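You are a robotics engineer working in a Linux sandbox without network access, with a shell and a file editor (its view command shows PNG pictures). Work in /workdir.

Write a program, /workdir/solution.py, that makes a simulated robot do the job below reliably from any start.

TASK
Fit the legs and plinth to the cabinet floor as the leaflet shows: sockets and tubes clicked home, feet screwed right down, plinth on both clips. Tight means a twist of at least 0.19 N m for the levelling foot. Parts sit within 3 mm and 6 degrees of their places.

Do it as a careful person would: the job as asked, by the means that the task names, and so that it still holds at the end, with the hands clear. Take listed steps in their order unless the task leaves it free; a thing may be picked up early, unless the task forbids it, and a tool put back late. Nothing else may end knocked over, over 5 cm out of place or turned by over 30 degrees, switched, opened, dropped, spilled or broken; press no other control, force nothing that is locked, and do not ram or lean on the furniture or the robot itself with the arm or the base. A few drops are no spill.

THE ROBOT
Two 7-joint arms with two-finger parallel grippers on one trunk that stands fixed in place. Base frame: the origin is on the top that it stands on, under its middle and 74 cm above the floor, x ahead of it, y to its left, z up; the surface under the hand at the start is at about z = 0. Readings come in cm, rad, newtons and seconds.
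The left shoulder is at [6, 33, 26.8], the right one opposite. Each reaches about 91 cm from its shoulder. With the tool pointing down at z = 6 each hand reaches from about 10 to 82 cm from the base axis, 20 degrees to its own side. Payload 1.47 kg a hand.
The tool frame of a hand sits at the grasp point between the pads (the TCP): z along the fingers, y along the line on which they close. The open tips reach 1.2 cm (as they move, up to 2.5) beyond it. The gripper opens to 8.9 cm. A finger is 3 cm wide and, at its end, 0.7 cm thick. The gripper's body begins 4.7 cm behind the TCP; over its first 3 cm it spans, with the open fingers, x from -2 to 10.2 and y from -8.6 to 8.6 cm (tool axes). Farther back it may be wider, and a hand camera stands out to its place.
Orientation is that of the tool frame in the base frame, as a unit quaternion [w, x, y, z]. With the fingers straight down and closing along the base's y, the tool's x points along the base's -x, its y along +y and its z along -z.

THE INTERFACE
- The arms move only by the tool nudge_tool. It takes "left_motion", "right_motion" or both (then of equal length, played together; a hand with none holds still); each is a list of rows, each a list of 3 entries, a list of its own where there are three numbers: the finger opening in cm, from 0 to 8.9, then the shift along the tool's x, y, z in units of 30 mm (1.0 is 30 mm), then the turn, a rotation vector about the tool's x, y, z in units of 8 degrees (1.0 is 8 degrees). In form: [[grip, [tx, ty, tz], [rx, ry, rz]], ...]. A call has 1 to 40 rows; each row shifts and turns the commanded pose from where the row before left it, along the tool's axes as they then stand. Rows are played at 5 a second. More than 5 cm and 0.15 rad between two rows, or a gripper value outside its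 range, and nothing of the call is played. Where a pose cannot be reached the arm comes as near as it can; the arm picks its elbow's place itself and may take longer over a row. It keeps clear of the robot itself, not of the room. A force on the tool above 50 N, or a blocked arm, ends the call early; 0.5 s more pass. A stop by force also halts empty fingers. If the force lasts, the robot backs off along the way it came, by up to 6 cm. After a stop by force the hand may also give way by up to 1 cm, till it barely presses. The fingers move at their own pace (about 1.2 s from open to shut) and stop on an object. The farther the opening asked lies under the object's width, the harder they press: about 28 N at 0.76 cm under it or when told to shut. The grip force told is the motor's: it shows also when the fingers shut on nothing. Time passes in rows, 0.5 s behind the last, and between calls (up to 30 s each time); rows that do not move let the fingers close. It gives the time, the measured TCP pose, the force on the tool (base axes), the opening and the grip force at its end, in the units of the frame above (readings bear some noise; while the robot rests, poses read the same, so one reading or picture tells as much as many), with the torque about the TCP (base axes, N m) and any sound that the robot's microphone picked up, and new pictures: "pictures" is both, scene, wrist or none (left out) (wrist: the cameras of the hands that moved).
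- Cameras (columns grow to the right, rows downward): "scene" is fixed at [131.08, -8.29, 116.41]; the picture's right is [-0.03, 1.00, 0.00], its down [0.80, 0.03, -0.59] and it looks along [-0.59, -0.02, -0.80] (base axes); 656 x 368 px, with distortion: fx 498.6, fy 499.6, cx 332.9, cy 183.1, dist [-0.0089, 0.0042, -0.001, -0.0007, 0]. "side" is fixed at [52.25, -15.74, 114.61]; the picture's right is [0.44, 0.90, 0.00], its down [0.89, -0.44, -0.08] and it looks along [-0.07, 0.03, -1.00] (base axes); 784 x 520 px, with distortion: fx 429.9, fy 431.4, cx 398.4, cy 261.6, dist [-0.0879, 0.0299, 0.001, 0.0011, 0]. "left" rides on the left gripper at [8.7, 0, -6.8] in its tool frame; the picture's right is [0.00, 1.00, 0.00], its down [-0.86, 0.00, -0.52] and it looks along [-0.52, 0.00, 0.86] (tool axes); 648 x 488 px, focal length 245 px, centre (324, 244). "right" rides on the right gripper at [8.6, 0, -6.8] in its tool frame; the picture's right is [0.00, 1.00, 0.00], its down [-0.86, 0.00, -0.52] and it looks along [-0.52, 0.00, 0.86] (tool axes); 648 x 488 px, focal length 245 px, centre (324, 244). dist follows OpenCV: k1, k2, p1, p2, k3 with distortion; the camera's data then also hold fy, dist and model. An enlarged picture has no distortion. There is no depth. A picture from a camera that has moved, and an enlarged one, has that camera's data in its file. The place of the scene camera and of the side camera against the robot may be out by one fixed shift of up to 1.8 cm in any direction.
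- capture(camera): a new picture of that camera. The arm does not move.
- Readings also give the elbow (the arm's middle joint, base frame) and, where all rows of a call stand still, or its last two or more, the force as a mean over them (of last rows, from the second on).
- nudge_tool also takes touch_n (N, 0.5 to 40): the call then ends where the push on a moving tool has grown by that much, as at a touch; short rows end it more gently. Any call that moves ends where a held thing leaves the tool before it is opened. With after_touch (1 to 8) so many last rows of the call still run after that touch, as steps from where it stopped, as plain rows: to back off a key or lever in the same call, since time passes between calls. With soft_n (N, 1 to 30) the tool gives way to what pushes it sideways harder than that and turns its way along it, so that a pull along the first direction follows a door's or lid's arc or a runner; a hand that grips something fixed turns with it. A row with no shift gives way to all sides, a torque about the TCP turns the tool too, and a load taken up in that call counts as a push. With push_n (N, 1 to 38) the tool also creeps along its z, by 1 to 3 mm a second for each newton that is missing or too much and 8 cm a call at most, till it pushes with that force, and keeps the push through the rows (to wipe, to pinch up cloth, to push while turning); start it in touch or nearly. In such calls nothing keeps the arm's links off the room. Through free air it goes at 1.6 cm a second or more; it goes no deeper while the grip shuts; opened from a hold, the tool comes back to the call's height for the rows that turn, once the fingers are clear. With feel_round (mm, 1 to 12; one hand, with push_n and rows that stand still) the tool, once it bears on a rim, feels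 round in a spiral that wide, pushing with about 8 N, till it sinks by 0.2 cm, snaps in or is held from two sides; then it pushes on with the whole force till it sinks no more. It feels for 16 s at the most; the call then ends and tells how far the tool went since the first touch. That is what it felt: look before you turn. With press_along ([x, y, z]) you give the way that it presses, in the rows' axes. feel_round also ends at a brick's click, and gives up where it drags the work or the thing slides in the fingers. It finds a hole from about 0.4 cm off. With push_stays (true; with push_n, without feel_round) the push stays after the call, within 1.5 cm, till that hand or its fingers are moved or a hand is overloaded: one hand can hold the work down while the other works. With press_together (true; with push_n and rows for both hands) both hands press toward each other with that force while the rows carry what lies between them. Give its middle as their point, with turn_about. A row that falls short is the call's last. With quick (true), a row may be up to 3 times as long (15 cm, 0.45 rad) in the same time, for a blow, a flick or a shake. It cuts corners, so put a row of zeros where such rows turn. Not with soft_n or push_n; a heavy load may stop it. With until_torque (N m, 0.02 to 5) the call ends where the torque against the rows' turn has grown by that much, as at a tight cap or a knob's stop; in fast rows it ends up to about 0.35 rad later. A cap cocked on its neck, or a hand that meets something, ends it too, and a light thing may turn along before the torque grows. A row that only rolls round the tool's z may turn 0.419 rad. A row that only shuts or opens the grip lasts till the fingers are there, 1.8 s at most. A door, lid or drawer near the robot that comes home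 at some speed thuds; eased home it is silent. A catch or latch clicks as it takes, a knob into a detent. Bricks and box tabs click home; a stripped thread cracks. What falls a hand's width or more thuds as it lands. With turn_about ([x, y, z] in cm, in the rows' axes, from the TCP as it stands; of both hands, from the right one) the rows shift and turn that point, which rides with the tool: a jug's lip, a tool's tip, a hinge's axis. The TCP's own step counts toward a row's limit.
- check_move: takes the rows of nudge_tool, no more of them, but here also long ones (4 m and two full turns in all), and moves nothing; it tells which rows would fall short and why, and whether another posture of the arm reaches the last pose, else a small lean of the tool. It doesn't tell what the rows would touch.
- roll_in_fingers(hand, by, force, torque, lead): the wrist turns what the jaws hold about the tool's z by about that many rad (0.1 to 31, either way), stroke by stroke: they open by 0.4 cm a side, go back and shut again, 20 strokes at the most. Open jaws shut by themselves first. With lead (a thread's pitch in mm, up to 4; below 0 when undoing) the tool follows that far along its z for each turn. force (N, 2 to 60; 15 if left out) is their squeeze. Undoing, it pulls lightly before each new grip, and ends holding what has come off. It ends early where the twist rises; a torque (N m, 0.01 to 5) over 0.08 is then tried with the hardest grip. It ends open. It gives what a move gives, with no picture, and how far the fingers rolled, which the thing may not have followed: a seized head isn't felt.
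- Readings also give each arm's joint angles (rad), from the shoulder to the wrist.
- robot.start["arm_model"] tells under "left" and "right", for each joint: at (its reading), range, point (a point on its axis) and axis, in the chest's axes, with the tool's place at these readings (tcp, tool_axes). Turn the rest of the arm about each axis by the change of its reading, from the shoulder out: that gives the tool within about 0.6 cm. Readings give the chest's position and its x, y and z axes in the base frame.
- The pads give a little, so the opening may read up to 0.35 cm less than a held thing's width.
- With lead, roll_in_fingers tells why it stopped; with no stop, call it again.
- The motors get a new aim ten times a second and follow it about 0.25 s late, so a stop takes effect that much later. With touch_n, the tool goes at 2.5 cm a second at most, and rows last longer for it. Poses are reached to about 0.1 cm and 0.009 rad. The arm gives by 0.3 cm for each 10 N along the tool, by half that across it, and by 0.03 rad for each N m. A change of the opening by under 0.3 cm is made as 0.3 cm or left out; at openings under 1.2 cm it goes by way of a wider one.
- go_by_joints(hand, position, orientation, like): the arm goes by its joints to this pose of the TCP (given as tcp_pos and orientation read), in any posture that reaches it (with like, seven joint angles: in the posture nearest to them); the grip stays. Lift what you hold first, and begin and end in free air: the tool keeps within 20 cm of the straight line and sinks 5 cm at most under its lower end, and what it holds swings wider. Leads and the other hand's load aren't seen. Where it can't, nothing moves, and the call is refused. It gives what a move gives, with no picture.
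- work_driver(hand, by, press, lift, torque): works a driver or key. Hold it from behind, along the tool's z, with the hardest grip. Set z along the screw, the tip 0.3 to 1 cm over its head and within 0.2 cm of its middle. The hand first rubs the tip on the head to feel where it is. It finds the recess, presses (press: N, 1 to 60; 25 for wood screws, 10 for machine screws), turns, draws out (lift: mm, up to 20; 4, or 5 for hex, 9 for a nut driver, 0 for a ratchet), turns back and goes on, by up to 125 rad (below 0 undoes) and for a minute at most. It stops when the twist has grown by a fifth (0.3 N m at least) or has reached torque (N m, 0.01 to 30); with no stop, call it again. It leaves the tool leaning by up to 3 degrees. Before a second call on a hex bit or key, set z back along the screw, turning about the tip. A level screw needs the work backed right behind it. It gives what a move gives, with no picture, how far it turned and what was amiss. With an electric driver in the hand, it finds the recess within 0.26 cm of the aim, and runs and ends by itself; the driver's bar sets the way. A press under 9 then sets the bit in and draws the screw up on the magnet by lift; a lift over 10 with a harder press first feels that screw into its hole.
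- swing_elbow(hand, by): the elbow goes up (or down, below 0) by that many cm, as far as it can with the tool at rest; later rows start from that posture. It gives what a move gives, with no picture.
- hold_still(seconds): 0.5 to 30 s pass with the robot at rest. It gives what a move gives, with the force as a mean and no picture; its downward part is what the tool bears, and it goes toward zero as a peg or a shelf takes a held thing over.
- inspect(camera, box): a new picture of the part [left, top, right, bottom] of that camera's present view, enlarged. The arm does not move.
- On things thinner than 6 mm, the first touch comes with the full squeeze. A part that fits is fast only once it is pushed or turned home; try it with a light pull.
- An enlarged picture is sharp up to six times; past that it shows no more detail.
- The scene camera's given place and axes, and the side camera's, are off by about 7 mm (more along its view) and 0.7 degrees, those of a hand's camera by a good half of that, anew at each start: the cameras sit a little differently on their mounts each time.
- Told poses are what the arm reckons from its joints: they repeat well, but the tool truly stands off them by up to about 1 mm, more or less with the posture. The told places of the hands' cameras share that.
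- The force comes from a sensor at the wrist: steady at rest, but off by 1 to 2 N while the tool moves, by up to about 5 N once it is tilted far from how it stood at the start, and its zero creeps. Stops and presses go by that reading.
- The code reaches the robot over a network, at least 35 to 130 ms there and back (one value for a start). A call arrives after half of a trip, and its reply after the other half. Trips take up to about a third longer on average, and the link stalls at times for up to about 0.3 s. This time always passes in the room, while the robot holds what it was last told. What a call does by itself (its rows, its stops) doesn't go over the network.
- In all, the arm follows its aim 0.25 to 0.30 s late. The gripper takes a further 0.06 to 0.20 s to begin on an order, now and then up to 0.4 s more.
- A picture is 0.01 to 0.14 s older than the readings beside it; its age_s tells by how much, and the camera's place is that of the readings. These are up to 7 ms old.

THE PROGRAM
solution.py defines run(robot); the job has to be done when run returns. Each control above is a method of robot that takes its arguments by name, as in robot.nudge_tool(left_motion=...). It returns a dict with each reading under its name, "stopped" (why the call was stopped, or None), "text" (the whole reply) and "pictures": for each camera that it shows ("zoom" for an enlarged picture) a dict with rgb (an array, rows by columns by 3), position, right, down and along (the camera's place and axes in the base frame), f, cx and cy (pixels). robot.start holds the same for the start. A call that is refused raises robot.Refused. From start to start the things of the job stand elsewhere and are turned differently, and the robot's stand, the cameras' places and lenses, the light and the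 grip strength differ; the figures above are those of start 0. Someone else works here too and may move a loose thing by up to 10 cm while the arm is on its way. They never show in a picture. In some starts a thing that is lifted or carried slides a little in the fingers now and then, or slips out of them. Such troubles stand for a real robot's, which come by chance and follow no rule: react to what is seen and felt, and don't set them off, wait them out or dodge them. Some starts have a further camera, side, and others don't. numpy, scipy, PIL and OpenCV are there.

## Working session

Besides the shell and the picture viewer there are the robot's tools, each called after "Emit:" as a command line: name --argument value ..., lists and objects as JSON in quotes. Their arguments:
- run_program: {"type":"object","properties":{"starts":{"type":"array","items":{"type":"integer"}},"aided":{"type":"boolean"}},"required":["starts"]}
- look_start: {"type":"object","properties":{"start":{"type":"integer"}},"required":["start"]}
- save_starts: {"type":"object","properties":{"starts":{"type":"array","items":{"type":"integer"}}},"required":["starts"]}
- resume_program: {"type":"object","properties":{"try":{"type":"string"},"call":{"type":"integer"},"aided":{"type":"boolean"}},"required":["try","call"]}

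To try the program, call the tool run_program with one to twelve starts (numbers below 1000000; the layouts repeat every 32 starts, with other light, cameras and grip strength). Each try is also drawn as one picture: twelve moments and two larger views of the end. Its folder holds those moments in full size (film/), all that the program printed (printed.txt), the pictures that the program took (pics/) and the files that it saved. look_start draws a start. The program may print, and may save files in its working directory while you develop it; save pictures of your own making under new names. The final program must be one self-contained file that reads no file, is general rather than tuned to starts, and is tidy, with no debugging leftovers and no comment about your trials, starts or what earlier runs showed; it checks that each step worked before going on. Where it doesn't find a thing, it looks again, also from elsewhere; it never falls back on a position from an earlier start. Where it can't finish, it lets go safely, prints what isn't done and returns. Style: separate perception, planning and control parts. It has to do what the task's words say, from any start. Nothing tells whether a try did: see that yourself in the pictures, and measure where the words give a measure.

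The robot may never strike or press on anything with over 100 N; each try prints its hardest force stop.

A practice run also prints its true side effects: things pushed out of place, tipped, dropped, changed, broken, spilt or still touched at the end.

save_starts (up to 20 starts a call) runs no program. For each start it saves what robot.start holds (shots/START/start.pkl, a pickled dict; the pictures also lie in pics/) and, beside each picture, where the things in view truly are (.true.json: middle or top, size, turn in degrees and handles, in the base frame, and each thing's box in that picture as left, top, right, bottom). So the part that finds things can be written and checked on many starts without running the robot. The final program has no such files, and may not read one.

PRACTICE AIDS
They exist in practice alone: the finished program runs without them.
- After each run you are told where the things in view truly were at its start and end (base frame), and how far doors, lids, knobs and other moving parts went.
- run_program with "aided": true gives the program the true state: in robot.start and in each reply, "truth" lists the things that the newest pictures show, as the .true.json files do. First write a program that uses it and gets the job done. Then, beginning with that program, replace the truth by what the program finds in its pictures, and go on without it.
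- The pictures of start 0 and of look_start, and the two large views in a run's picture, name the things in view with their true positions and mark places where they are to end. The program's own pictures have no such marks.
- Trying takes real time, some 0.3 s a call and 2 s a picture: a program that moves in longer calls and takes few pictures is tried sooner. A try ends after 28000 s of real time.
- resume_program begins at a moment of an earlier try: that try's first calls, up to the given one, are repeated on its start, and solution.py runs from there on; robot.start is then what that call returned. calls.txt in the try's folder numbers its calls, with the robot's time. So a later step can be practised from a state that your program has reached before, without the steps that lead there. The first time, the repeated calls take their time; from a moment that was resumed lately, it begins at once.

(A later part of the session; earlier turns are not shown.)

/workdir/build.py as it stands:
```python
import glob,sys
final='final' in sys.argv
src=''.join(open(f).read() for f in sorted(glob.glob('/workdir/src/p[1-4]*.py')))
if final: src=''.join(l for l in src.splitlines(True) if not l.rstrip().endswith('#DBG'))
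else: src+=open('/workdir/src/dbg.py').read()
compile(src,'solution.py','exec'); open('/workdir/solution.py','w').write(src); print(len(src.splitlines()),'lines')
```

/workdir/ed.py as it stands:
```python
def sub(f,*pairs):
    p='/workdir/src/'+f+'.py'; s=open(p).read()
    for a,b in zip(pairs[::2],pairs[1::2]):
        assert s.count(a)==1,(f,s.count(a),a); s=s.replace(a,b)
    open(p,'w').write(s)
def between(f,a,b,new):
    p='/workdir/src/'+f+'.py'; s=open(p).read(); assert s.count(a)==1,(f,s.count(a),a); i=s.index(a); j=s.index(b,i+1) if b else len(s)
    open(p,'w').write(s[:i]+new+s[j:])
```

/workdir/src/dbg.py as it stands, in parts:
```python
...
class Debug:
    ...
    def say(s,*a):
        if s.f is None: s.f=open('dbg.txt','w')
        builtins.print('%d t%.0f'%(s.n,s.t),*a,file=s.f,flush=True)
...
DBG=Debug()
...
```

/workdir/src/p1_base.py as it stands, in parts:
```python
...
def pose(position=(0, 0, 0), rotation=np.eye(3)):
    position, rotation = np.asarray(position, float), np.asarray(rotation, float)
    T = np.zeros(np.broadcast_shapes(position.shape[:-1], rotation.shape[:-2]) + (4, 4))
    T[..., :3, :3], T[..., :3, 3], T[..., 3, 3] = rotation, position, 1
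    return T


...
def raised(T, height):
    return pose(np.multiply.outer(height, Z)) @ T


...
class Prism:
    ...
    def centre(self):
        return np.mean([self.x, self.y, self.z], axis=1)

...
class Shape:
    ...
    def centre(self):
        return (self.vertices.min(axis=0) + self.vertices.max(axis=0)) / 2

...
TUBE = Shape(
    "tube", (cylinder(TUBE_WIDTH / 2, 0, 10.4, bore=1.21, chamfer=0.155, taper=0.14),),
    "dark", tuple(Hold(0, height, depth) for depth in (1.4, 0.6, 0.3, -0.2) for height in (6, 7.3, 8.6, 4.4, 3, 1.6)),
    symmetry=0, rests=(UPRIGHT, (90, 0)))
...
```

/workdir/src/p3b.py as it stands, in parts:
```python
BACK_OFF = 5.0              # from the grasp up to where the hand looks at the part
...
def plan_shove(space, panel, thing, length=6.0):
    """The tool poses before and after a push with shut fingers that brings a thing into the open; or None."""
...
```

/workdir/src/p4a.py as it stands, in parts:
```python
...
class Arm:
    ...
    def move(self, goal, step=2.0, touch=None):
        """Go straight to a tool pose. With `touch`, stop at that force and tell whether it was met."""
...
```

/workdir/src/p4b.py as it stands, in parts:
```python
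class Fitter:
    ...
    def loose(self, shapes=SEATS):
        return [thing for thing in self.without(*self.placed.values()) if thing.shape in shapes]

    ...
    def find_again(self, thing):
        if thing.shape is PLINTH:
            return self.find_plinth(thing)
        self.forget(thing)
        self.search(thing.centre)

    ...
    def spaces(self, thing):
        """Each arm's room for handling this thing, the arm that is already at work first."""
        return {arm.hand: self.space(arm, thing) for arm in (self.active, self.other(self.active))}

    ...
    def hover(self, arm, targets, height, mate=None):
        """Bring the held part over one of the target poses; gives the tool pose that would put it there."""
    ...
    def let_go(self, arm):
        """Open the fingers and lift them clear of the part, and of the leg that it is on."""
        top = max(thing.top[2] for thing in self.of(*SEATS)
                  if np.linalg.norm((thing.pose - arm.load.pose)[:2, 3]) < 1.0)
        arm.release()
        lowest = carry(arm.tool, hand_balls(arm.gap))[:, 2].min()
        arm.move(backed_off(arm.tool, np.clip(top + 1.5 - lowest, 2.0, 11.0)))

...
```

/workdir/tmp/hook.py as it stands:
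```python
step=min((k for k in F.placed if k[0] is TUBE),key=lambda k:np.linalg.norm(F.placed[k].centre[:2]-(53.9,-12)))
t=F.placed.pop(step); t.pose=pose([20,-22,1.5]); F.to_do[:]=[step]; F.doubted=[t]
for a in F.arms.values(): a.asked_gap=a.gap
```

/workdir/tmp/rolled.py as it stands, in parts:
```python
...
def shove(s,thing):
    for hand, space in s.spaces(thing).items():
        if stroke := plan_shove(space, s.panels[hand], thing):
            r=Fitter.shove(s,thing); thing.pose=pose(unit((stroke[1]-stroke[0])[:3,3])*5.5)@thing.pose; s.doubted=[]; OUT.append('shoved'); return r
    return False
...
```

```bash
cd /workdir && cut -c1-200 runs/057_start374/dbg.txt; rm tmp/hook.py
```

```text
293 t0 CHECKPOINT tube
306 t706 world 8 missing [] views 5
314 t723  ends [ 10. -25.   2.] [[0.79, 0.9], [0.67, 0.86], [0.78, 0.95]]
314 t723 take tube [  9.7 -25.    1.5] right (Hold(piece=0, height=1.6, depth=0.3, aside=0.0, pitches=(-180, 180)), '0.25 1.50') [30. 10.]
317 t732   pre #0 0.83 [-0.1   0.03  0.  ] [ 0.  -0.   0.6] 
320 t737  up [16. 30.  3.] [15. 28.  8.]
323 t739    found steady 0.47 free 0.82 moved 0.58 [ 0.06 -0.04  0.18]
323 t739   held #1 0.82 [ 0.06 -0.04  0.18] [-0. -4. -0.] 
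327 t745 take tube [ 13.7 -16.9   2.2] right (Hold(piece=0, height=7.3, depth=0.6, aside=0.0, pitches=(-180, 180)), '1.00 1.50') [53. 38.]
331 t754   pre #2 0.48 [-0.35 -1.09  0.  ] [-0.   0.  -0.8] 
334 t759  up [11. 23.  3.] [11. 23.  8.]
338 t764    found steady 0.72 free 1.00 moved 0.75 [-0.16 -0.01  0.63]
338 t764   held #3 1.00 [-0.16 -0.01  0.63] [ 0.  -1.1  0. ] 
338 t764   mate #4 0.52 [ 0.04 -0.01 -0.03] [0. 0. 0.] 
342 t770  enter 4.72
343 t773    > nudge_tool it sank and bears again, or is held from two sides the right tool went since the first touch: [-0.11, 0.1, -2.17]
343 t773  in 2.49 [1.4, -0.9, 1.0]
350 t783  press 0 0 [-2.6, -0.7, 14.6] [ 54.06 -11.82  15.4 ] 2.1
351 t787    > nudge_tool  heard: snap
351 t787  press 25 1 [-2.2, -0.3, 26.5] [ 54.02 -11.86  15.28] 1.8
352 t788    > nudge_tool the held thing left the tool 
355 t790   seat #5 0.64 [-0.03  0.01  0.  ] [0. 0. 0.] 
355 t790 END 184 MB
```

View /workdir/runs/057_start374/film.png

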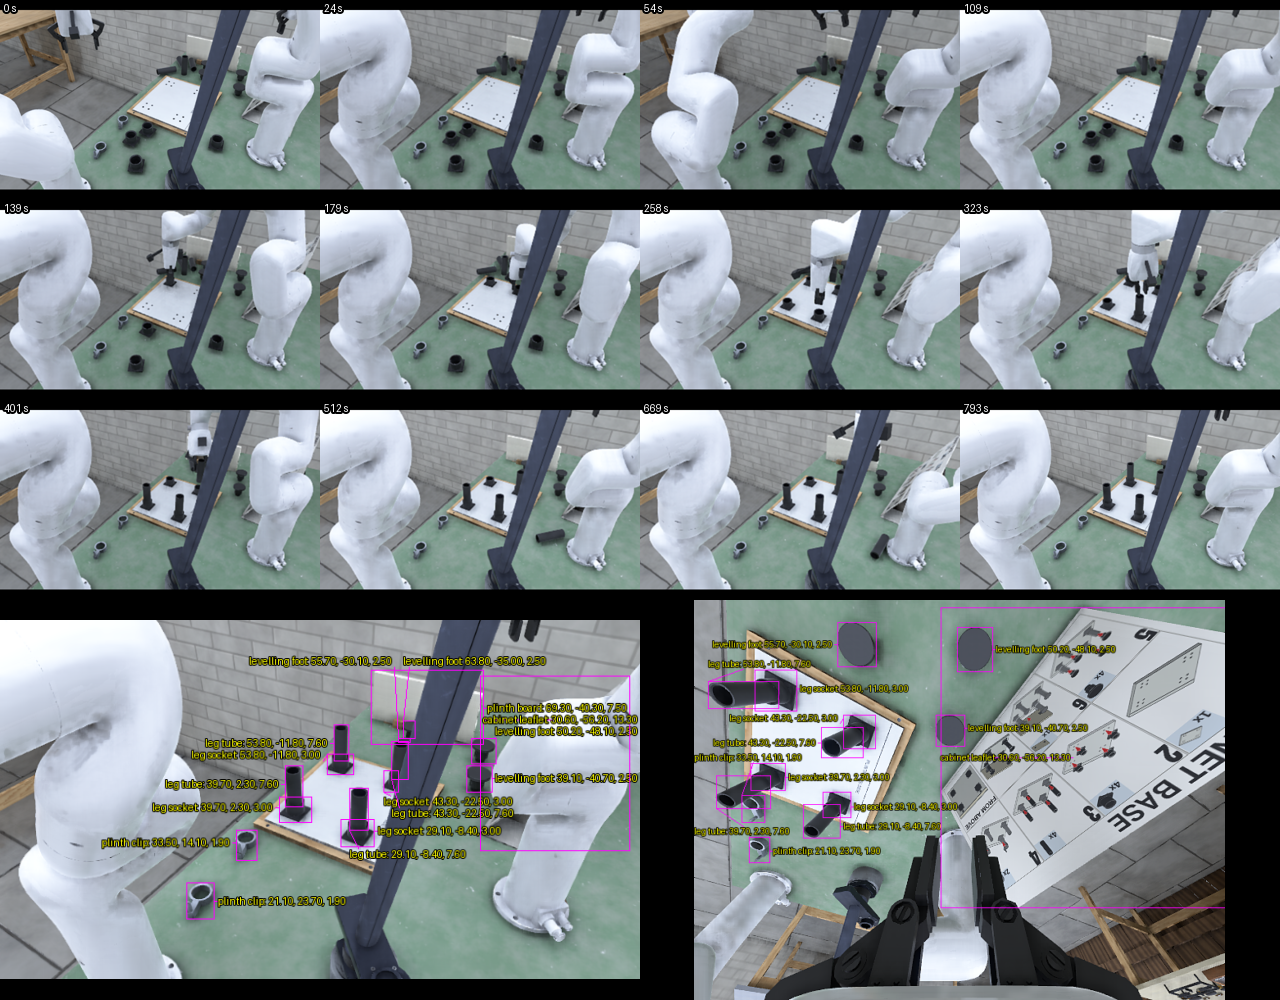

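```bash
cd /workdir; grep -A2 "take tube" runs/0[345]*/dbg.txt | awk '/take tube/{split($0,a,/[\[\]]/); n=split(a[2],b," "); z=b[n]; show=!(z>1.4&&z<1.7||z>5.05&&z<5.35)} show' | cut -c1-170 | head -60; grep -n "def set_down" -A 7 src/p4b.py; python3 tmp/pv.py 052_start374 3 500 253 261 269 296 302 310
```

```text
runs/030_start65/dbg.txt:257 t416 take tube [ 27.7 -23.9   1.7] right (Hold(piece=0, height=6, depth=0.6, aside=0.0, pitches=(-180, 180)), '1.00 1.50') [38. 52.]
runs/030_start65/dbg.txt-261 t420   pre #30 0.88 [-0.1  0.1  0. ] [ 0.  -0.   0.5] true[-0.03  0.05 -0.06] tilt 90
runs/030_start65/dbg.txt-268 t432    found steady 0.88 free 0.87 moved 0.14 [-0.   -0.02  0.12]
--
runs/031_start68/dbg.txt:233 t358 take tube [48.6 -3.1  3.4] left (Hold(piece=0, height=4.4, depth=-0.2, aside=0.0, pitches=(-180, 180)), '0.49 1.32') [60. 30.]
runs/031_start68/dbg.txt-238 t367   pre #26 0.89 [-0.09 -0.06  0.  ] [-0.   0.   0.1] true[ 0.05  0.03 -0.1 ] tilt 90
runs/031_start68/dbg.txt-245 t377    found steady 0.99 free 0.97 moved 0.09 [ 0.02 -0.01  0.03]
--
runs/031_start72/dbg.txt:305 t498 take tube [30.7 13.   1.7] right (Hold(piece=0, height=8.6, depth=0.6, aside=0.0, pitches=(-180, 180)), '0.92 1.50') [30. 60.]
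runs/031_start72/dbg.txt-309 t504   pre #38 0.88 [-0.23  0.26  0.  ] [ 0.   0.  -0.6] true[-0.05 -0.12 -0.16] tilt 90
runs/031_start72/dbg.txt-313 t511    > nudge_tool the held thing left the tool 
--
runs/032_start20/dbg.txt:259 t446 take tube [ 41.6 -10.2   3.3] right (Hold(piece=0, height=4.4, depth=-0.2, aside=0.0, pitches=(-180, 180)), '0.45 1.43') [60. 30.]
runs/032_start20/dbg.txt-263 t452   pre #30 0.94 [-0.04 -0.08  0.  ] [-0.  -0.  -0.2] 
runs/032_start20/dbg.txt-270 t465    found steady 0.98 free 0.95 moved 0.20 [ 0.09 -0.05  0.06]
--
runs/032_start21/dbg.txt:231 t404 take tube [ 24.8 -14.    1.7] right (Hold(piece=0, height=7.3, depth=0.3, aside=0.0, pitches=(-180, 180)), '0.88 1.50') [60. 30.]
runs/032_start21/dbg.txt-235 t409   pre #26 0.89 [ 0.07 -0.13  0.  ] [ 0.  -0.  -0.1] 
runs/032_start21/dbg.txt-242 t420    found steady 0.80 free 0.85 moved 0.14 [ 0.   -0.05  0.13]
--
runs/032_start22/dbg.txt:261 t406 take tube [ 41.5 -10.2   3.4] right (Hold(piece=0, height=4.4, depth=-0.2, aside=0.0, pitches=(-180, 180)), '0.48 1.43') [60. 30.]
runs/032_start22/dbg.txt-265 t412   pre #30 0.99 [ 0.1  -0.04  0.  ] [-0.  0.  0.] 
runs/032_start22/dbg.txt-272 t424    found steady 0.94 free 0.92 moved 0.15 [ 0.06 -0.    0.01]
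--
runs/032_start23/dbg.txt:255 t422 take tube [ 41.5 -10.    3.4] left (Hold(piece=0, height=4.4, depth=-0.2, aside=0.0, pitches=(-180, 180)), '0.47 1.43') [60. 30.]
runs/032_start23/dbg.txt-260 t433   pre #30 0.99 [0.07 0.05 0.  ] [ 0.   0.  -0.1] 
runs/032_start23/dbg.txt-267 t443    found steady 0.98 free 0.98 moved 0.16 [ 0.08 -0.07  0.03]
--
runs/032_start28/dbg.txt:276 t495 take tube [ 37.9 -13.5   3.5] right (Hold(piece=0, height=4.4, depth=-0.2, aside=0.0, pitches=(-180, 180)), '0.55 1.43') [60. 30.]
runs/032_start28/dbg.txt-280 t501   pre #31 0.89 [0.04 0.04 0.  ] [-0.  -0.   0.3] 
runs/032_start28/dbg.txt-287 t513    found steady 0.93 free 0.91 moved 0.12 [-0.03  0.01  0.02]
--
runs/038_start128/dbg.txt:348 t584 take tube [ 59.4 -26.1   5. ] right (Hold(piece=0, height=6, depth=1.4, aside=0.0, pitches=(-180, 180)), '1.00 1.50') [0. 0.]
runs/038_start128/dbg.txt-352 t590   pre #45 0.78 [-0.09  0.04  0.  ] [0. 0. 0.] true[ 0.17 -0.01  0.17] tilt 0
runs/038_start128/dbg.txt-352 t590 Trying again: a tube is not where it was.
--
runs/038_start132/dbg.txt:229 t364 take tube [48.6 -3.1  3.4] left (Hold(piece=0, height=4.4, depth=-0.2, aside=0.0, pitches=(-180, 180)), '0.50 1.43') [60. 30.]
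runs/038_start132/dbg.txt-234 t373   pre #26 0.85 [-0.12 -0.06  0.  ] [-0.  -0.   0.2] true[ 0.11  0.03 -0.11] tilt 90
runs/038_start132/dbg.txt-241 t384    found steady 0.94 free 0.96 moved 0.16 [-0.03  0.06  0.09]
--
runs/038_start135/dbg.txt:265 t421 take tube [ 29.1 -18.2   1.7] right (Hold(piece=0, height=7.3, depth=0.6, aside=0.0, pitches=(-180, 180)), '1.00 1.50') [37. 52.]
runs/038_start135/dbg.txt-268 t424   pre #30 0.88 [0.05 0.08 0.  ] [0.  0.  0.2] true[ 0.04  0.03 -0.17] tilt 90
runs/038_start135/dbg.txt-275 t436    found steady 0.92 free 0.92 moved 0.20 [-0.09 -0.07  0.11]
--
runs/039_start176/dbg.txt:308 t522 take tube [ 22.  -18.2   1.7] right (Hold(piece=0, height=6, depth=0.6, aside=0.0, pitches=(-180, 180)), '0.92 1.50') [37. 52.]
runs/039_start176/dbg.txt-312 t527   pre #35 0.76 [ 0.18 -0.03  0.  ] [ 0.  -0.   0.2] 
runs/039_start176/dbg.txt-315 t532  up [ 1. 23.  3.] [ 1. 23.  8.]
--
runs/042_start216/dbg.txt:601 t1170 take tube [34.8  9.3  2.6] left (Hold(piece=0, height=6, depth=1.4, aside=0.0, pitches=(-180, 180)), '1.00 1.50') [49. 52.]
runs/042_start216/dbg.txt-604 t1179   pre #79 0.86 [-0.08 -0.06  0.  ] [-0.  -0.  -0.3] true[-0.13 -0.07 -0.04] tilt 102
runs/042_start216/dbg.txt-607 t1184  up [20. -1.  3.] [20. -1.  8.]
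--
runs/043_start252/dbg.txt:262 t442 take tube [ 38.  -13.6   3.4] right (Hold(piece=0, height=4.4, depth=-0.2, aside=0.0, pitches=(-180, 180)), '0.48 1.43') [60. 30.]
runs/043_start252/dbg.txt-266 t452   pre #30 0.92 [ 0.18 -0.1   0.  ] [-0.   0.  -0.1] 
runs/043_start252/dbg.txt-269 t457  up [-1. -0.  5.] [-1. -0. 10.]
--
runs/043_start256/dbg.txt:263 t418 take tube [ 59.5 -26.    5.4] right (Hold(piece=0, height=6, depth=1.4, aside=0.0, pitches=(-180, 180)), '1.00 1.50') [0. 0.]
runs/043_start256/dbg.txt-267 t427   pre #30 0.79 [-0.1   0.22  0.  ] [0. 0. 0.] 
runs/043_start256/dbg.txt-270 t432  up [-24.  -3.   7.] [-24.  -3.  12.]
--
416:    def set_down(self, arm, targets):
417-        tool = self.hover(arm, targets, BACK_OFF)
418-        arm.move(raised(tool, 0.6), step=0.5, touch=4)
419-        arm.move(raised(tool, -0.1), step=0.15, touch=3)
420-        self.let_go(arm)
421-
422-    def put_aside(self, arm):
423-        """Set down what the arm holds: the plinth in its rack, a small part wherever there is room."""
110 110
```

View /workdir/tmp/m.png

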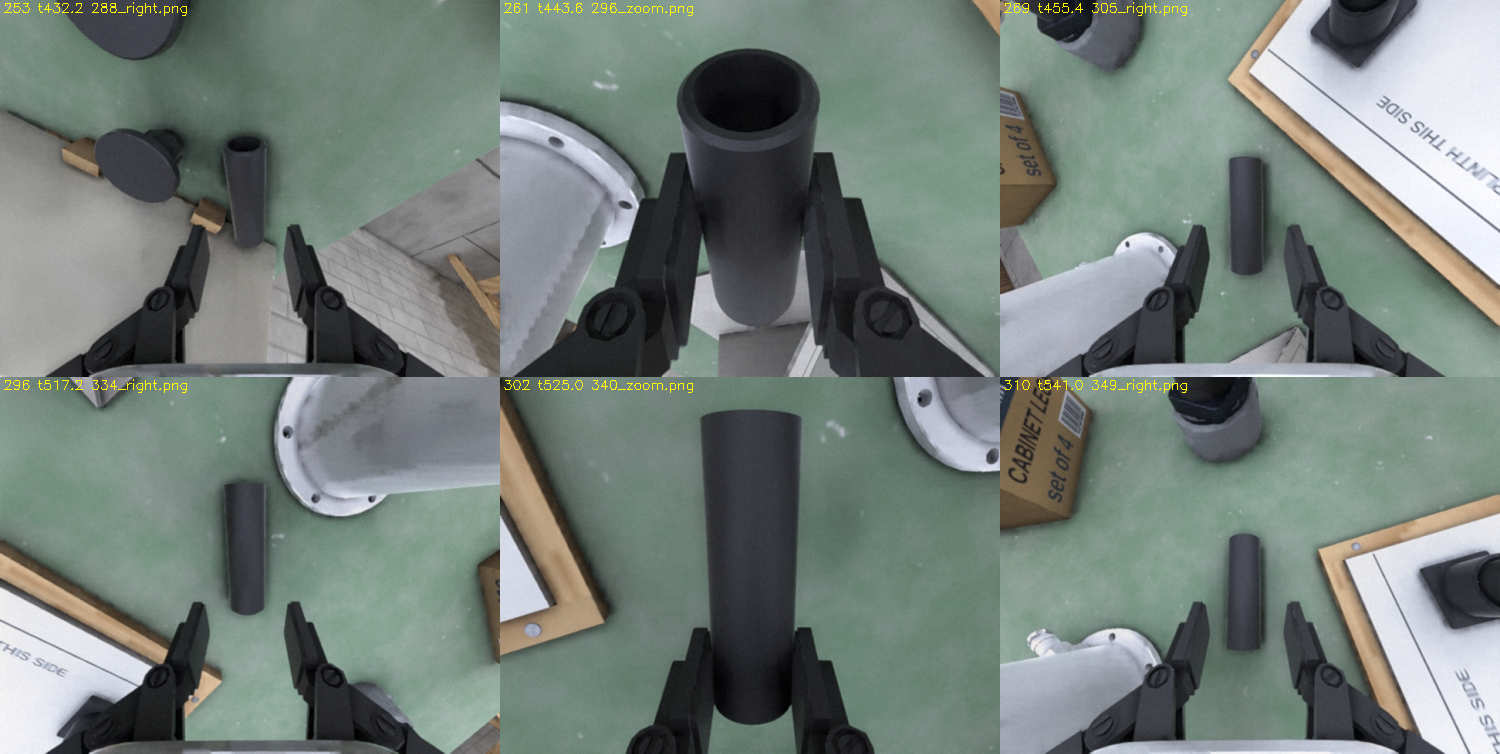

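```bash
cd /workdir && python3 - <<'E'
from ed import *
sub('p4b','''        tool = self.hover(arm, targets, BACK_OFF)
        arm.move(raised(tool, 0.6), step=0.5, touch=4)
        arm.move(raised(tool, -0.1), step=0.15, touch=3)
        self.let_go(arm)
''','''        part, tool = arm.load, self.hover(arm, targets, BACK_OFF)
        arm.move(raised(tool, 0.6), step=0.5, touch=4)
        arm.move(raised(tool, -0.1), step=0.15, touch=3)
        self.let_go(arm)
        part.pose = tool @ arm.held
''')
E
python3 build.py
cat > tmp/hook.py <<'E'
step=min((k for k in F.placed if k[0] is TUBE),key=lambda k:np.linalg.norm(F.placed[k].centre[:2]-(53.9,-12)))
t=F.placed.pop(step); t.pose=pose([20,-22,1.5]); F.to_do[:]=[step]
for a in F.arms.values(): a.asked_gap=a.gap
F.find_again(t); t=F.loose([TUBE])[0]
s=plan_shove(F.spaces(t)['right'],F.panels['right'],t); DBG.say('before',t.centre,t.pose[:3,2],s and (s[0][:3,3],s[1][:3,3],s[0][:3,2]))
DBG.say('shove',F.shove(t)); t=F.loose([TUBE])[0]; DBG.say('after',t.centre,t.pose[:3,2])
E
```

```text
2350 lines
```

Emit:
resume_program --try "052_start374" --call 400

```text
start 374: the program ran to its end; ended at 730 s after 32 calls; force stops 0; side effects: none; picture: runs/058_start374/film.png
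truly, at the start (base frame, cm): plinth clip middle [33.5, 14.1, 1.9], turned 67.0 degrees; plinth clip middle [21.1, 23.7, 1.9], turned 63.0 degrees; plinth board middle [69.3, -40.3, 7.5], turned 45.0 degrees; leg socket middle [25.7, 5.1, 2.1], turned 133.0 degrees; leg tube middle [67.1, -13.7, 1.5], turned 64.0 degrees; levelling foot middle [39.1, -40.7, 2.5], turned -155.0 degrees; leg socket middle [22.7, 11.8, 2.1], turned 48.0 degrees; leg tube middle [73.2, -24.0, 1.5], turned -2.0 degrees; levelling foot middle [63.8, -35.0, 2.5], turned -43.0 degrees; leg socket middle [12.9, -17.4, 2.1], turned 57.0 degrees; leg tube middle [63.4, -22.4, 5.2], turned 141.0 degrees; levelling foot middle [55.7, -30.1, 2.5], turned -170.0 degrees; leg socket middle [11.2, 12.0, 2.1], turned -109.0 degrees; leg tube middle [69.6, -29.3, 1.5], turned 167.0 degrees; levelling foot middle [50.2, -48.1, 2.5], turned -16.0 degrees; cabinet leaflet middle [30.5, -56.3, 13.3], turned 129.0 degrees
truly, at the end (base frame, cm): plinth clip middle [33.5, 14.1, 1.9], turned 67.0 degrees; plinth clip middle [21.1, 23.7, 1.9], turned 63.0 degrees; plinth board middle [69.3, -40.3, 7.5], turned 45.0 degrees; leg socket middle [43.3, -22.5, 3.0], turned 46.0 degrees; leg tube middle [39.7, 2.3, 7.6], turned -59.0 degrees; levelling foot middle [39.1, -40.7, 2.5], turned -155.0 degrees; leg socket middle [53.9, -11.8, 3.0], turned 45.0 degrees; leg tube middle [43.3, -22.5, 7.6], turned -10.0 degrees; levelling foot middle [63.8, -35.0, 2.5], turned -43.0 degrees; leg socket middle [29.1, -8.4, 3.0], turned 45.0 degrees; leg tube middle [29.1, -8.4, 7.6], turned 147.0 degrees; levelling foot middle [55.7, -30.1, 2.5], turned -170.0 degrees; leg socket middle [39.7, 2.3, 3.0], turned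 -135.0 degrees; leg tube middle [9.5, -25.0, 1.5], turned 40.0 degrees; levelling foot middle [50.2, -48.1, 2.5], turned -16.0 degrees; cabinet leaflet middle [30.6, -56.2, 13.3], turned 129.0 degrees
Giving up: the right hand cannot get to its goal.
Not done: tube 4
```

```bash
cd /workdir && cut -c1-260 runs/058_start374/dbg.txt; mv tmp/hook.py tmp/hook_shove.py
```

```text
306 t705 world 8 missing [] views 5
306 t705 before [  9.67602393 -25.00912968   1.54968889] [-6.34248736e-01  7.73129058e-01  1.11022302e-16] (array([ 16.33013479, -30.40695334,   2.59141842]), array([ 11.89039364, -24.99504993,   2.59141842]), array([-0.80823584, -0.13328504, -0.57357644]))
306 t705 shove tube [  9.7 -25.    1.5] [-4.4  5.4]
309 t717    > REFUSED go_by_joints it found no way there; nothing moved
310 t719    > REFUSED go_by_joints it found no way there; nothing moved
311 t721    > REFUSED go_by_joints it found no way there; nothing moved
312 t722    > REFUSED go_by_joints it found no way there; nothing moved
313 t723    > REFUSED go_by_joints it found no way there; nothing moved
315 t725    > nudge_tool  right hand out of reach, approached as far as the arm can: row 2 (row 2: the arm would meet the robot's body; short by 0.4 cm and 0.0 rad)
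316 t726    > nudge_tool  right hand out of reach, approached as far as the arm can: row 1 (row 1: the arm would meet the robot's body; short by 0.5 cm and 0.0 rad)
317 t726    > nudge_tool  right hand out of reach, approached as far as the arm can: row 1 (row 1: the arm would meet the robot's body; short by 0.5 cm and 0.0 rad)
317 t726  short [-0.1   0.04 -4.71] [ 0. -0. -0.] [ 0.178  0.016  0.01   2.714  0.024  1.368 -2.08 ] ['resume', '<module>', 'shove', 'move']
317 t726 Giving up: the right hand cannot get to its goal.
317 t726 Not done: tube 4
317 t726 END 273 MB
```

```bash
cd /workdir && cat tmp/drop.txt tmp/flip.txt; ls tmp/hook.py; grep -n "def plan_shove" -A60 src/p3b.py src/p3a.py | head -120; cat tmp/old_shove.py | head -60
```

```text
0
0
src/p3b.py:201:def plan_shove(space, panel, thing, length=6.0):
src/p3b.py-202-    """The tool poses before and after a push with shut fingers that brings a thing into the open; or None."""
src/p3b.py-203-    def shifted(way, by):
src/p3b.py-204-        return Thing(thing.shape, pose(by * way[:3, 0]) @ thing.pose)
src/p3b.py-205-
src/p3b.py-206-    def openness(way):
src/p3b.py-207-        skin = apply(shifted(way, length).pose, thing.shape.skin)
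src/p3b.py-208-        to_edge = apply(inverse(panel), skin)[:, 1] - TABLE_EDGE - 4
src/p3b.py-209-        return np.minimum(np.min([to_edge] + [other.depth(skin) for other in space.things], axis=0), 4).mean()
src/p3b.py-210-
src/p3b.py-211-    ways = turn(Z, np.arctan2(thing.pose[1, 2], thing.pose[0, 2]) + rad(np.arange(0, 360, 15)))
src/p3b.py-212-    slant, toward, roll = rad(sorted(itertools.product((0, 25, 40, 55), range(0, 360, 30), (90, 270, 360, 540)))).T
src/p3b.py-213-    hands = turn(Z, toward) @ turn(Y, slant) @ turn(Z, roll - toward) @ DOWN
src/p3b.py-214-    for way in sorted(ways, key=openness, reverse=True)[:16]:
src/p3b.py-215-        if any(overlap(shifted(way, by), other) > 0.3 for by in spaced(1, length + 1, 2) for other in space.things):
src/p3b.py-216-            continue
src/p3b.py-217-        behind = thing.centre + way[:3, 0] * (((thing.corners - thing.centre) @ way[:3, 0]).min() - 2.2)
src/p3b.py-218-        tips = grid(behind[:1], behind[1:2], thing.corners[:, 2].min() + np.array([0.7, 1.2, 2.2]))
src/p3b.py-219-        starts = (pose(tips)[:, None] @ way @ hands @ pose(-tip_reach(0) * Z)).reshape(-1, 4, 4)
src/p3b.py-220-        ends = pose((length + 1) * way[:3, 0]) @ starts
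src/p3b.py-221-        stroke = np.stack([raised(starts, BACK_OFF), starts, (starts + ends) / 2, ends, raised(ends, BACK_OFF)])
src/p3b.py-222-        room = np.vstack([space.check(stroke, hand_balls(0))[1], clearance(carry(stroke[:2], hand_balls(0)), [thing])])
src/p3b.py-223-        if len(good := np.flatnonzero(room.min(axis=0) > 0.25)):
src/p3b.py-224-            return starts[good[0]], ends[good[0]]
src/p3b.py-225-    return None
def plan_shove(space, panel, thing, length=6.0):
    """The tool poses before and after a push with shut fingers that brings a thing into the open; or None."""
    def shifted(way, by):
        return Thing(thing.shape, pose(by * way[:3, 0]) @ thing.pose)

    def openness(way):
        skin = apply(shifted(way, length).pose, thing.shape.skin)
        to_edge = apply(inverse(panel), skin)[:, 1] - TABLE_EDGE - 4
        return np.minimum(np.min([to_edge] + [other.depth(skin) for other in space.things], axis=0), 4).mean()

    ways = turn(Z, np.arctan2(thing.pose[1, 2], thing.pose[0, 2]) + rad(np.arange(0, 360, 15)))
    hands = (turn(Z, rad([90, 270, 0, 180])) @ DOWN @ turn(Y, rad([0, 25, -25]))[:, None]).reshape(-1, 4, 4)
    for way in sorted(ways, key=openness, reverse=True)[:16]:
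        if any(overlap(shifted(way, by), other) > 0.3 for by in spaced(1, length + 1, 2) for other in space.things):
            continue
        behind = thing.centre + way[:3, 0] * (((thing.corners - thing.centre) @ way[:3, 0]).min() - 2.2)
        tips = grid(behind[:1], behind[1:2], thing.corners[:, 2].min() + np.array([0.7, 1.2, 2.2]))
        starts = (pose(tips)[:, None] @ way @ hands @ pose(-tip_reach(0) * Z)).reshape(-1, 4, 4)
        stroke = np.stack([raised(starts, BACK_OFF), starts, pose((length + 1) * way[:3, 0]) @ starts])
        room = np.vstack([space.check(stroke, hand_balls(0))[1], clearance(carry(stroke[:2], hand_balls(0)), [thing])])
        if len(good := np.flatnonzero(room.min(axis=0) > 0.25)):
            return tuple(stroke[1:, good[0]])
    return Nonels: cannot access 'tmp/hook.py': No such file or directory
```

```bash
cd /workdir && grep -n "shove" -n src/*.py | head -30; cat build.py
```

```text
src/p3b.py:201:def plan_shove(space, panel, thing, length=6.0):
src/p4b.py:448:    def shove(self, thing):
src/p4b.py:451:            if stroke := plan_shove(space, self.panels[hand], thing):
src/p4b.py:453:                DBG.say("shove", thing.shape.name, thing.centre.round(1), (stroke[1] - stroke[0])[:2, 3].round(1))  #DBG
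src/p4b.py:486:        if any(part.shape in SMALL and self.shove(part) for part in parts):
src/p4b.py:498:                    self.shove(thing)
import glob,sys
final='final' in sys.argv
src=''.join(open(f).read() for f in sorted(glob.glob('/workdir/src/p[1-4]*.py')))
if final: src=''.join(l for l in src.splitlines(True) if not l.rstrip().endswith('#DBG'))
else: src+=open('/workdir/src/dbg.py').read()
compile(src,'solution.py','exec'); open('/workdir/solution.py','w').write(src); print(len(src.splitlines()),'lines')
```

```bash
cd /workdir && sed -n 425,560p src/p4b.py
```

```text
        part = arm.load
        if part.shape is PLINTH:
            rack = raised(self.of(RACK)[0].pose, RACK_FLOOR)
            self.carry_low(arm, rack)
            return self.set_down(arm, rack[None])
        spots = free_spots(self.panels["right"], self.without(part), part.centre)
        gaps = 0, 0.7, 1.5, 3       # the fingertips may stand out below the part
        for gap, rest, spot in itertools.product(gaps, part.shape.rests, spots):
            targets = resting_poses(part.shape, rest, spot + gap * Z).reshape(-1, 4, 4)
            if plan_put(self.space(arm), arm.joints, arm.held, arm.width, targets, BACK_OFF) is not None:
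                return self.set_down(arm, targets)
        raise Setback(f"there is no place to set the {part.shape.name} down")

    def stage(self, thing, serves):
        """Move a thing into the open, to a pose that `serves`; tells whether there was a way."""
        spots = free_spots(self.panels["right"], self.without(thing), thing.centre)
        if transfer := plan_staging(self.spaces(thing), thing, spots, serves):
            self.set_down(self.take(thing, transfer), look_alikes(thing.shape, transfer.target))
            self.doubted = []
            if thing.shape.tips and lean(transfer.target) > 0.1:
                self.find_again(thing)
        return transfer is not None

    def shove(self, thing):
        """Push a thing that the fingers cannot get round into the open; tells whether there was a way."""
        for hand, space in self.spaces(thing).items():
            if stroke := plan_shove(space, self.panels[hand], thing):
                arm = self.active = self.arms[hand]
                DBG.say("shove", thing.shape.name, thing.centre.round(1), (stroke[1] - stroke[0])[:2, 3].round(1))  #DBG
                self.park(self.other(arm))
                arm.set_gap(0)
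                self.go_to(arm, raised(stroke[0], BACK_OFF))
                self.doubted = [thing]
                if not arm.move(stroke[0], step=0.5, touch=5):
                    arm.move(stroke[1], step=0.3, touch=6)
                arm.move(raised(arm.tool, BACK_OFF))
                self.find_again(thing)
                return True
        return False

    def make_way(self, parts, targets, stroke):
        """Set one of the parts down where it can be taken to a target or, failing that, what is in their way."""
        def at_once(there):
            return plan_transfer(self.spaces(part), there, targets, stroke)

        def in_two_moves(there):
            floor = there.corners[:, 2].min()
            return plan_staging(self.spaces(part), there, [np.r_[there.centre[:2], floor]], at_once)

        def out_of_the_way(there):
            return lean(there.pose) < lean(thing.pose) + 0.1 and distance(there.pose, thing.pose) > 8

        def nearness(thing):
            return min(np.linalg.norm(thing.centre - part.centre) for part in parts)

        for serves, part in itertools.product((at_once, in_two_moves), parts):
            if part.shape in SMALL and self.stage(part, serves):
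                return
        for thing in sorted(self.loose(SMALL), key=nearness):
            if nearness(thing) < 14 and self.stage(thing, out_of_the_way):
                return
        if any(part.shape in SMALL and self.shove(part) for part in parts):
            return
        for arm in self.arms.values():
            arm.barred.clear()
        self.doubted = parts[:1]
        raise Setback(f"no {parts[0].shape.name} can be taken where it lies")

    def clear_place(self, fitted):
        """Move loose parts away from where this one is to be."""
        for thing in self.loose(SMALL):
            if thing in self.things and overlap(thing, fitted) > -1.0:
                if not self.stage(thing, lambda there: overlap(there, fitted) < -1.5):
                    self.shove(thing)

    def choose(self, shape, station):
        """A loose part for this station and the transfer that brings it there; parts are restaged if need be."""
        def merit(part, transfer):
            lies_on_something = part.corners[:, 2].min() > 0.8
            return transfer.merit + 0.03 * (transfer.hand == self.active.hand) + lies_on_something

        seat = SEATS[shape]
        targets = look_alikes(shape, self.place_of(shape, station, "right", seat.rest))
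        self.clear_place(Thing(shape, targets[0]))
        for _ in range(4):
            self.search_widely(shape)
            if shape is TUBE:
                self.study_tubes()
            plans = [(thing, transfer) for thing in self.loose([shape])
                     if (transfer := plan_transfer(self.spaces(thing), thing, targets, seat.stroke))]
            if plans:
                return max(plans, key=lambda plan: merit(*plan))
            self.make_way(self.loose([shape]), targets, seat.stroke)
        raise Setback(f"no way was found to bring a {shape.name} to its place")

    def bring(self, shape, station):
        """Fetch a part and put it loosely into its place."""
        seat = SEATS[shape]
        thing, transfer = self.choose(shape, station)
        arm = self.take(thing, transfer)
        arm.clicks = 0
        for (kind, number), fitted in self.placed.items():
            fitted.pose[:2, 3] = self.place_of(kind, number, arm.hand, 0)[:2, 3]
        place = self.place_of(shape, station, arm.hand, seat.rest)
        mate = {SOCKET: Thing(HOLE_GROUP, raised(place, PANEL_TOP - seat.rest)), PLINTH: None,
                TUBE: self.placed.get((SOCKET, station))}.get(shape, self.placed.get((TUBE, station)))
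        self.insert(arm, look_alikes(shape, place, 5), seat, mate)
        self.placed[shape, station], self.doubted = thing, []
        if shape is PLINTH:
            arm.settle(self.centring(place) @ arm.tool)
        self.let_go(arm)
        thing.pose = place

    # ---- fastening

    def reject(self, thing, complaint, lost=True):
        """A part does not sit as it should: count it as loose again and, if lost, as one to be looked for."""
        step = next(step for step, part in self.placed.items() if part is thing)
        del self.placed[step]
        if step not in self.to_do:
            self.to_do.insert(0, step)
        self.doubted = [thing] if lost else []
        raise Setback(f"the {thing.shape.name} {complaint}")

    def click_home(self, thing):
        """Press on a socket's or tube's rim with the fingertips until it snaps in."""
        wall = thing.shape.pieces[0]
        arm, tool = self.go_over(thing, round(wall.bore + 0.8, 1))
        arm.clicks = 0
        on_rim = arm.move(raised(tool, -1.6), step=0.3, touch=4) and arm.is_at(raised(tool, -1.0), 0.6)
        if on_rim:
            arm.press_until_click()
        arm.move(raised(tool, 2.0))
        if on_rim and not arm.clicks and thing.shape is TUBE:
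            thing.pose = end_for_end(thing)
            self.reject(thing, "does not click this way up", lost=False)
```

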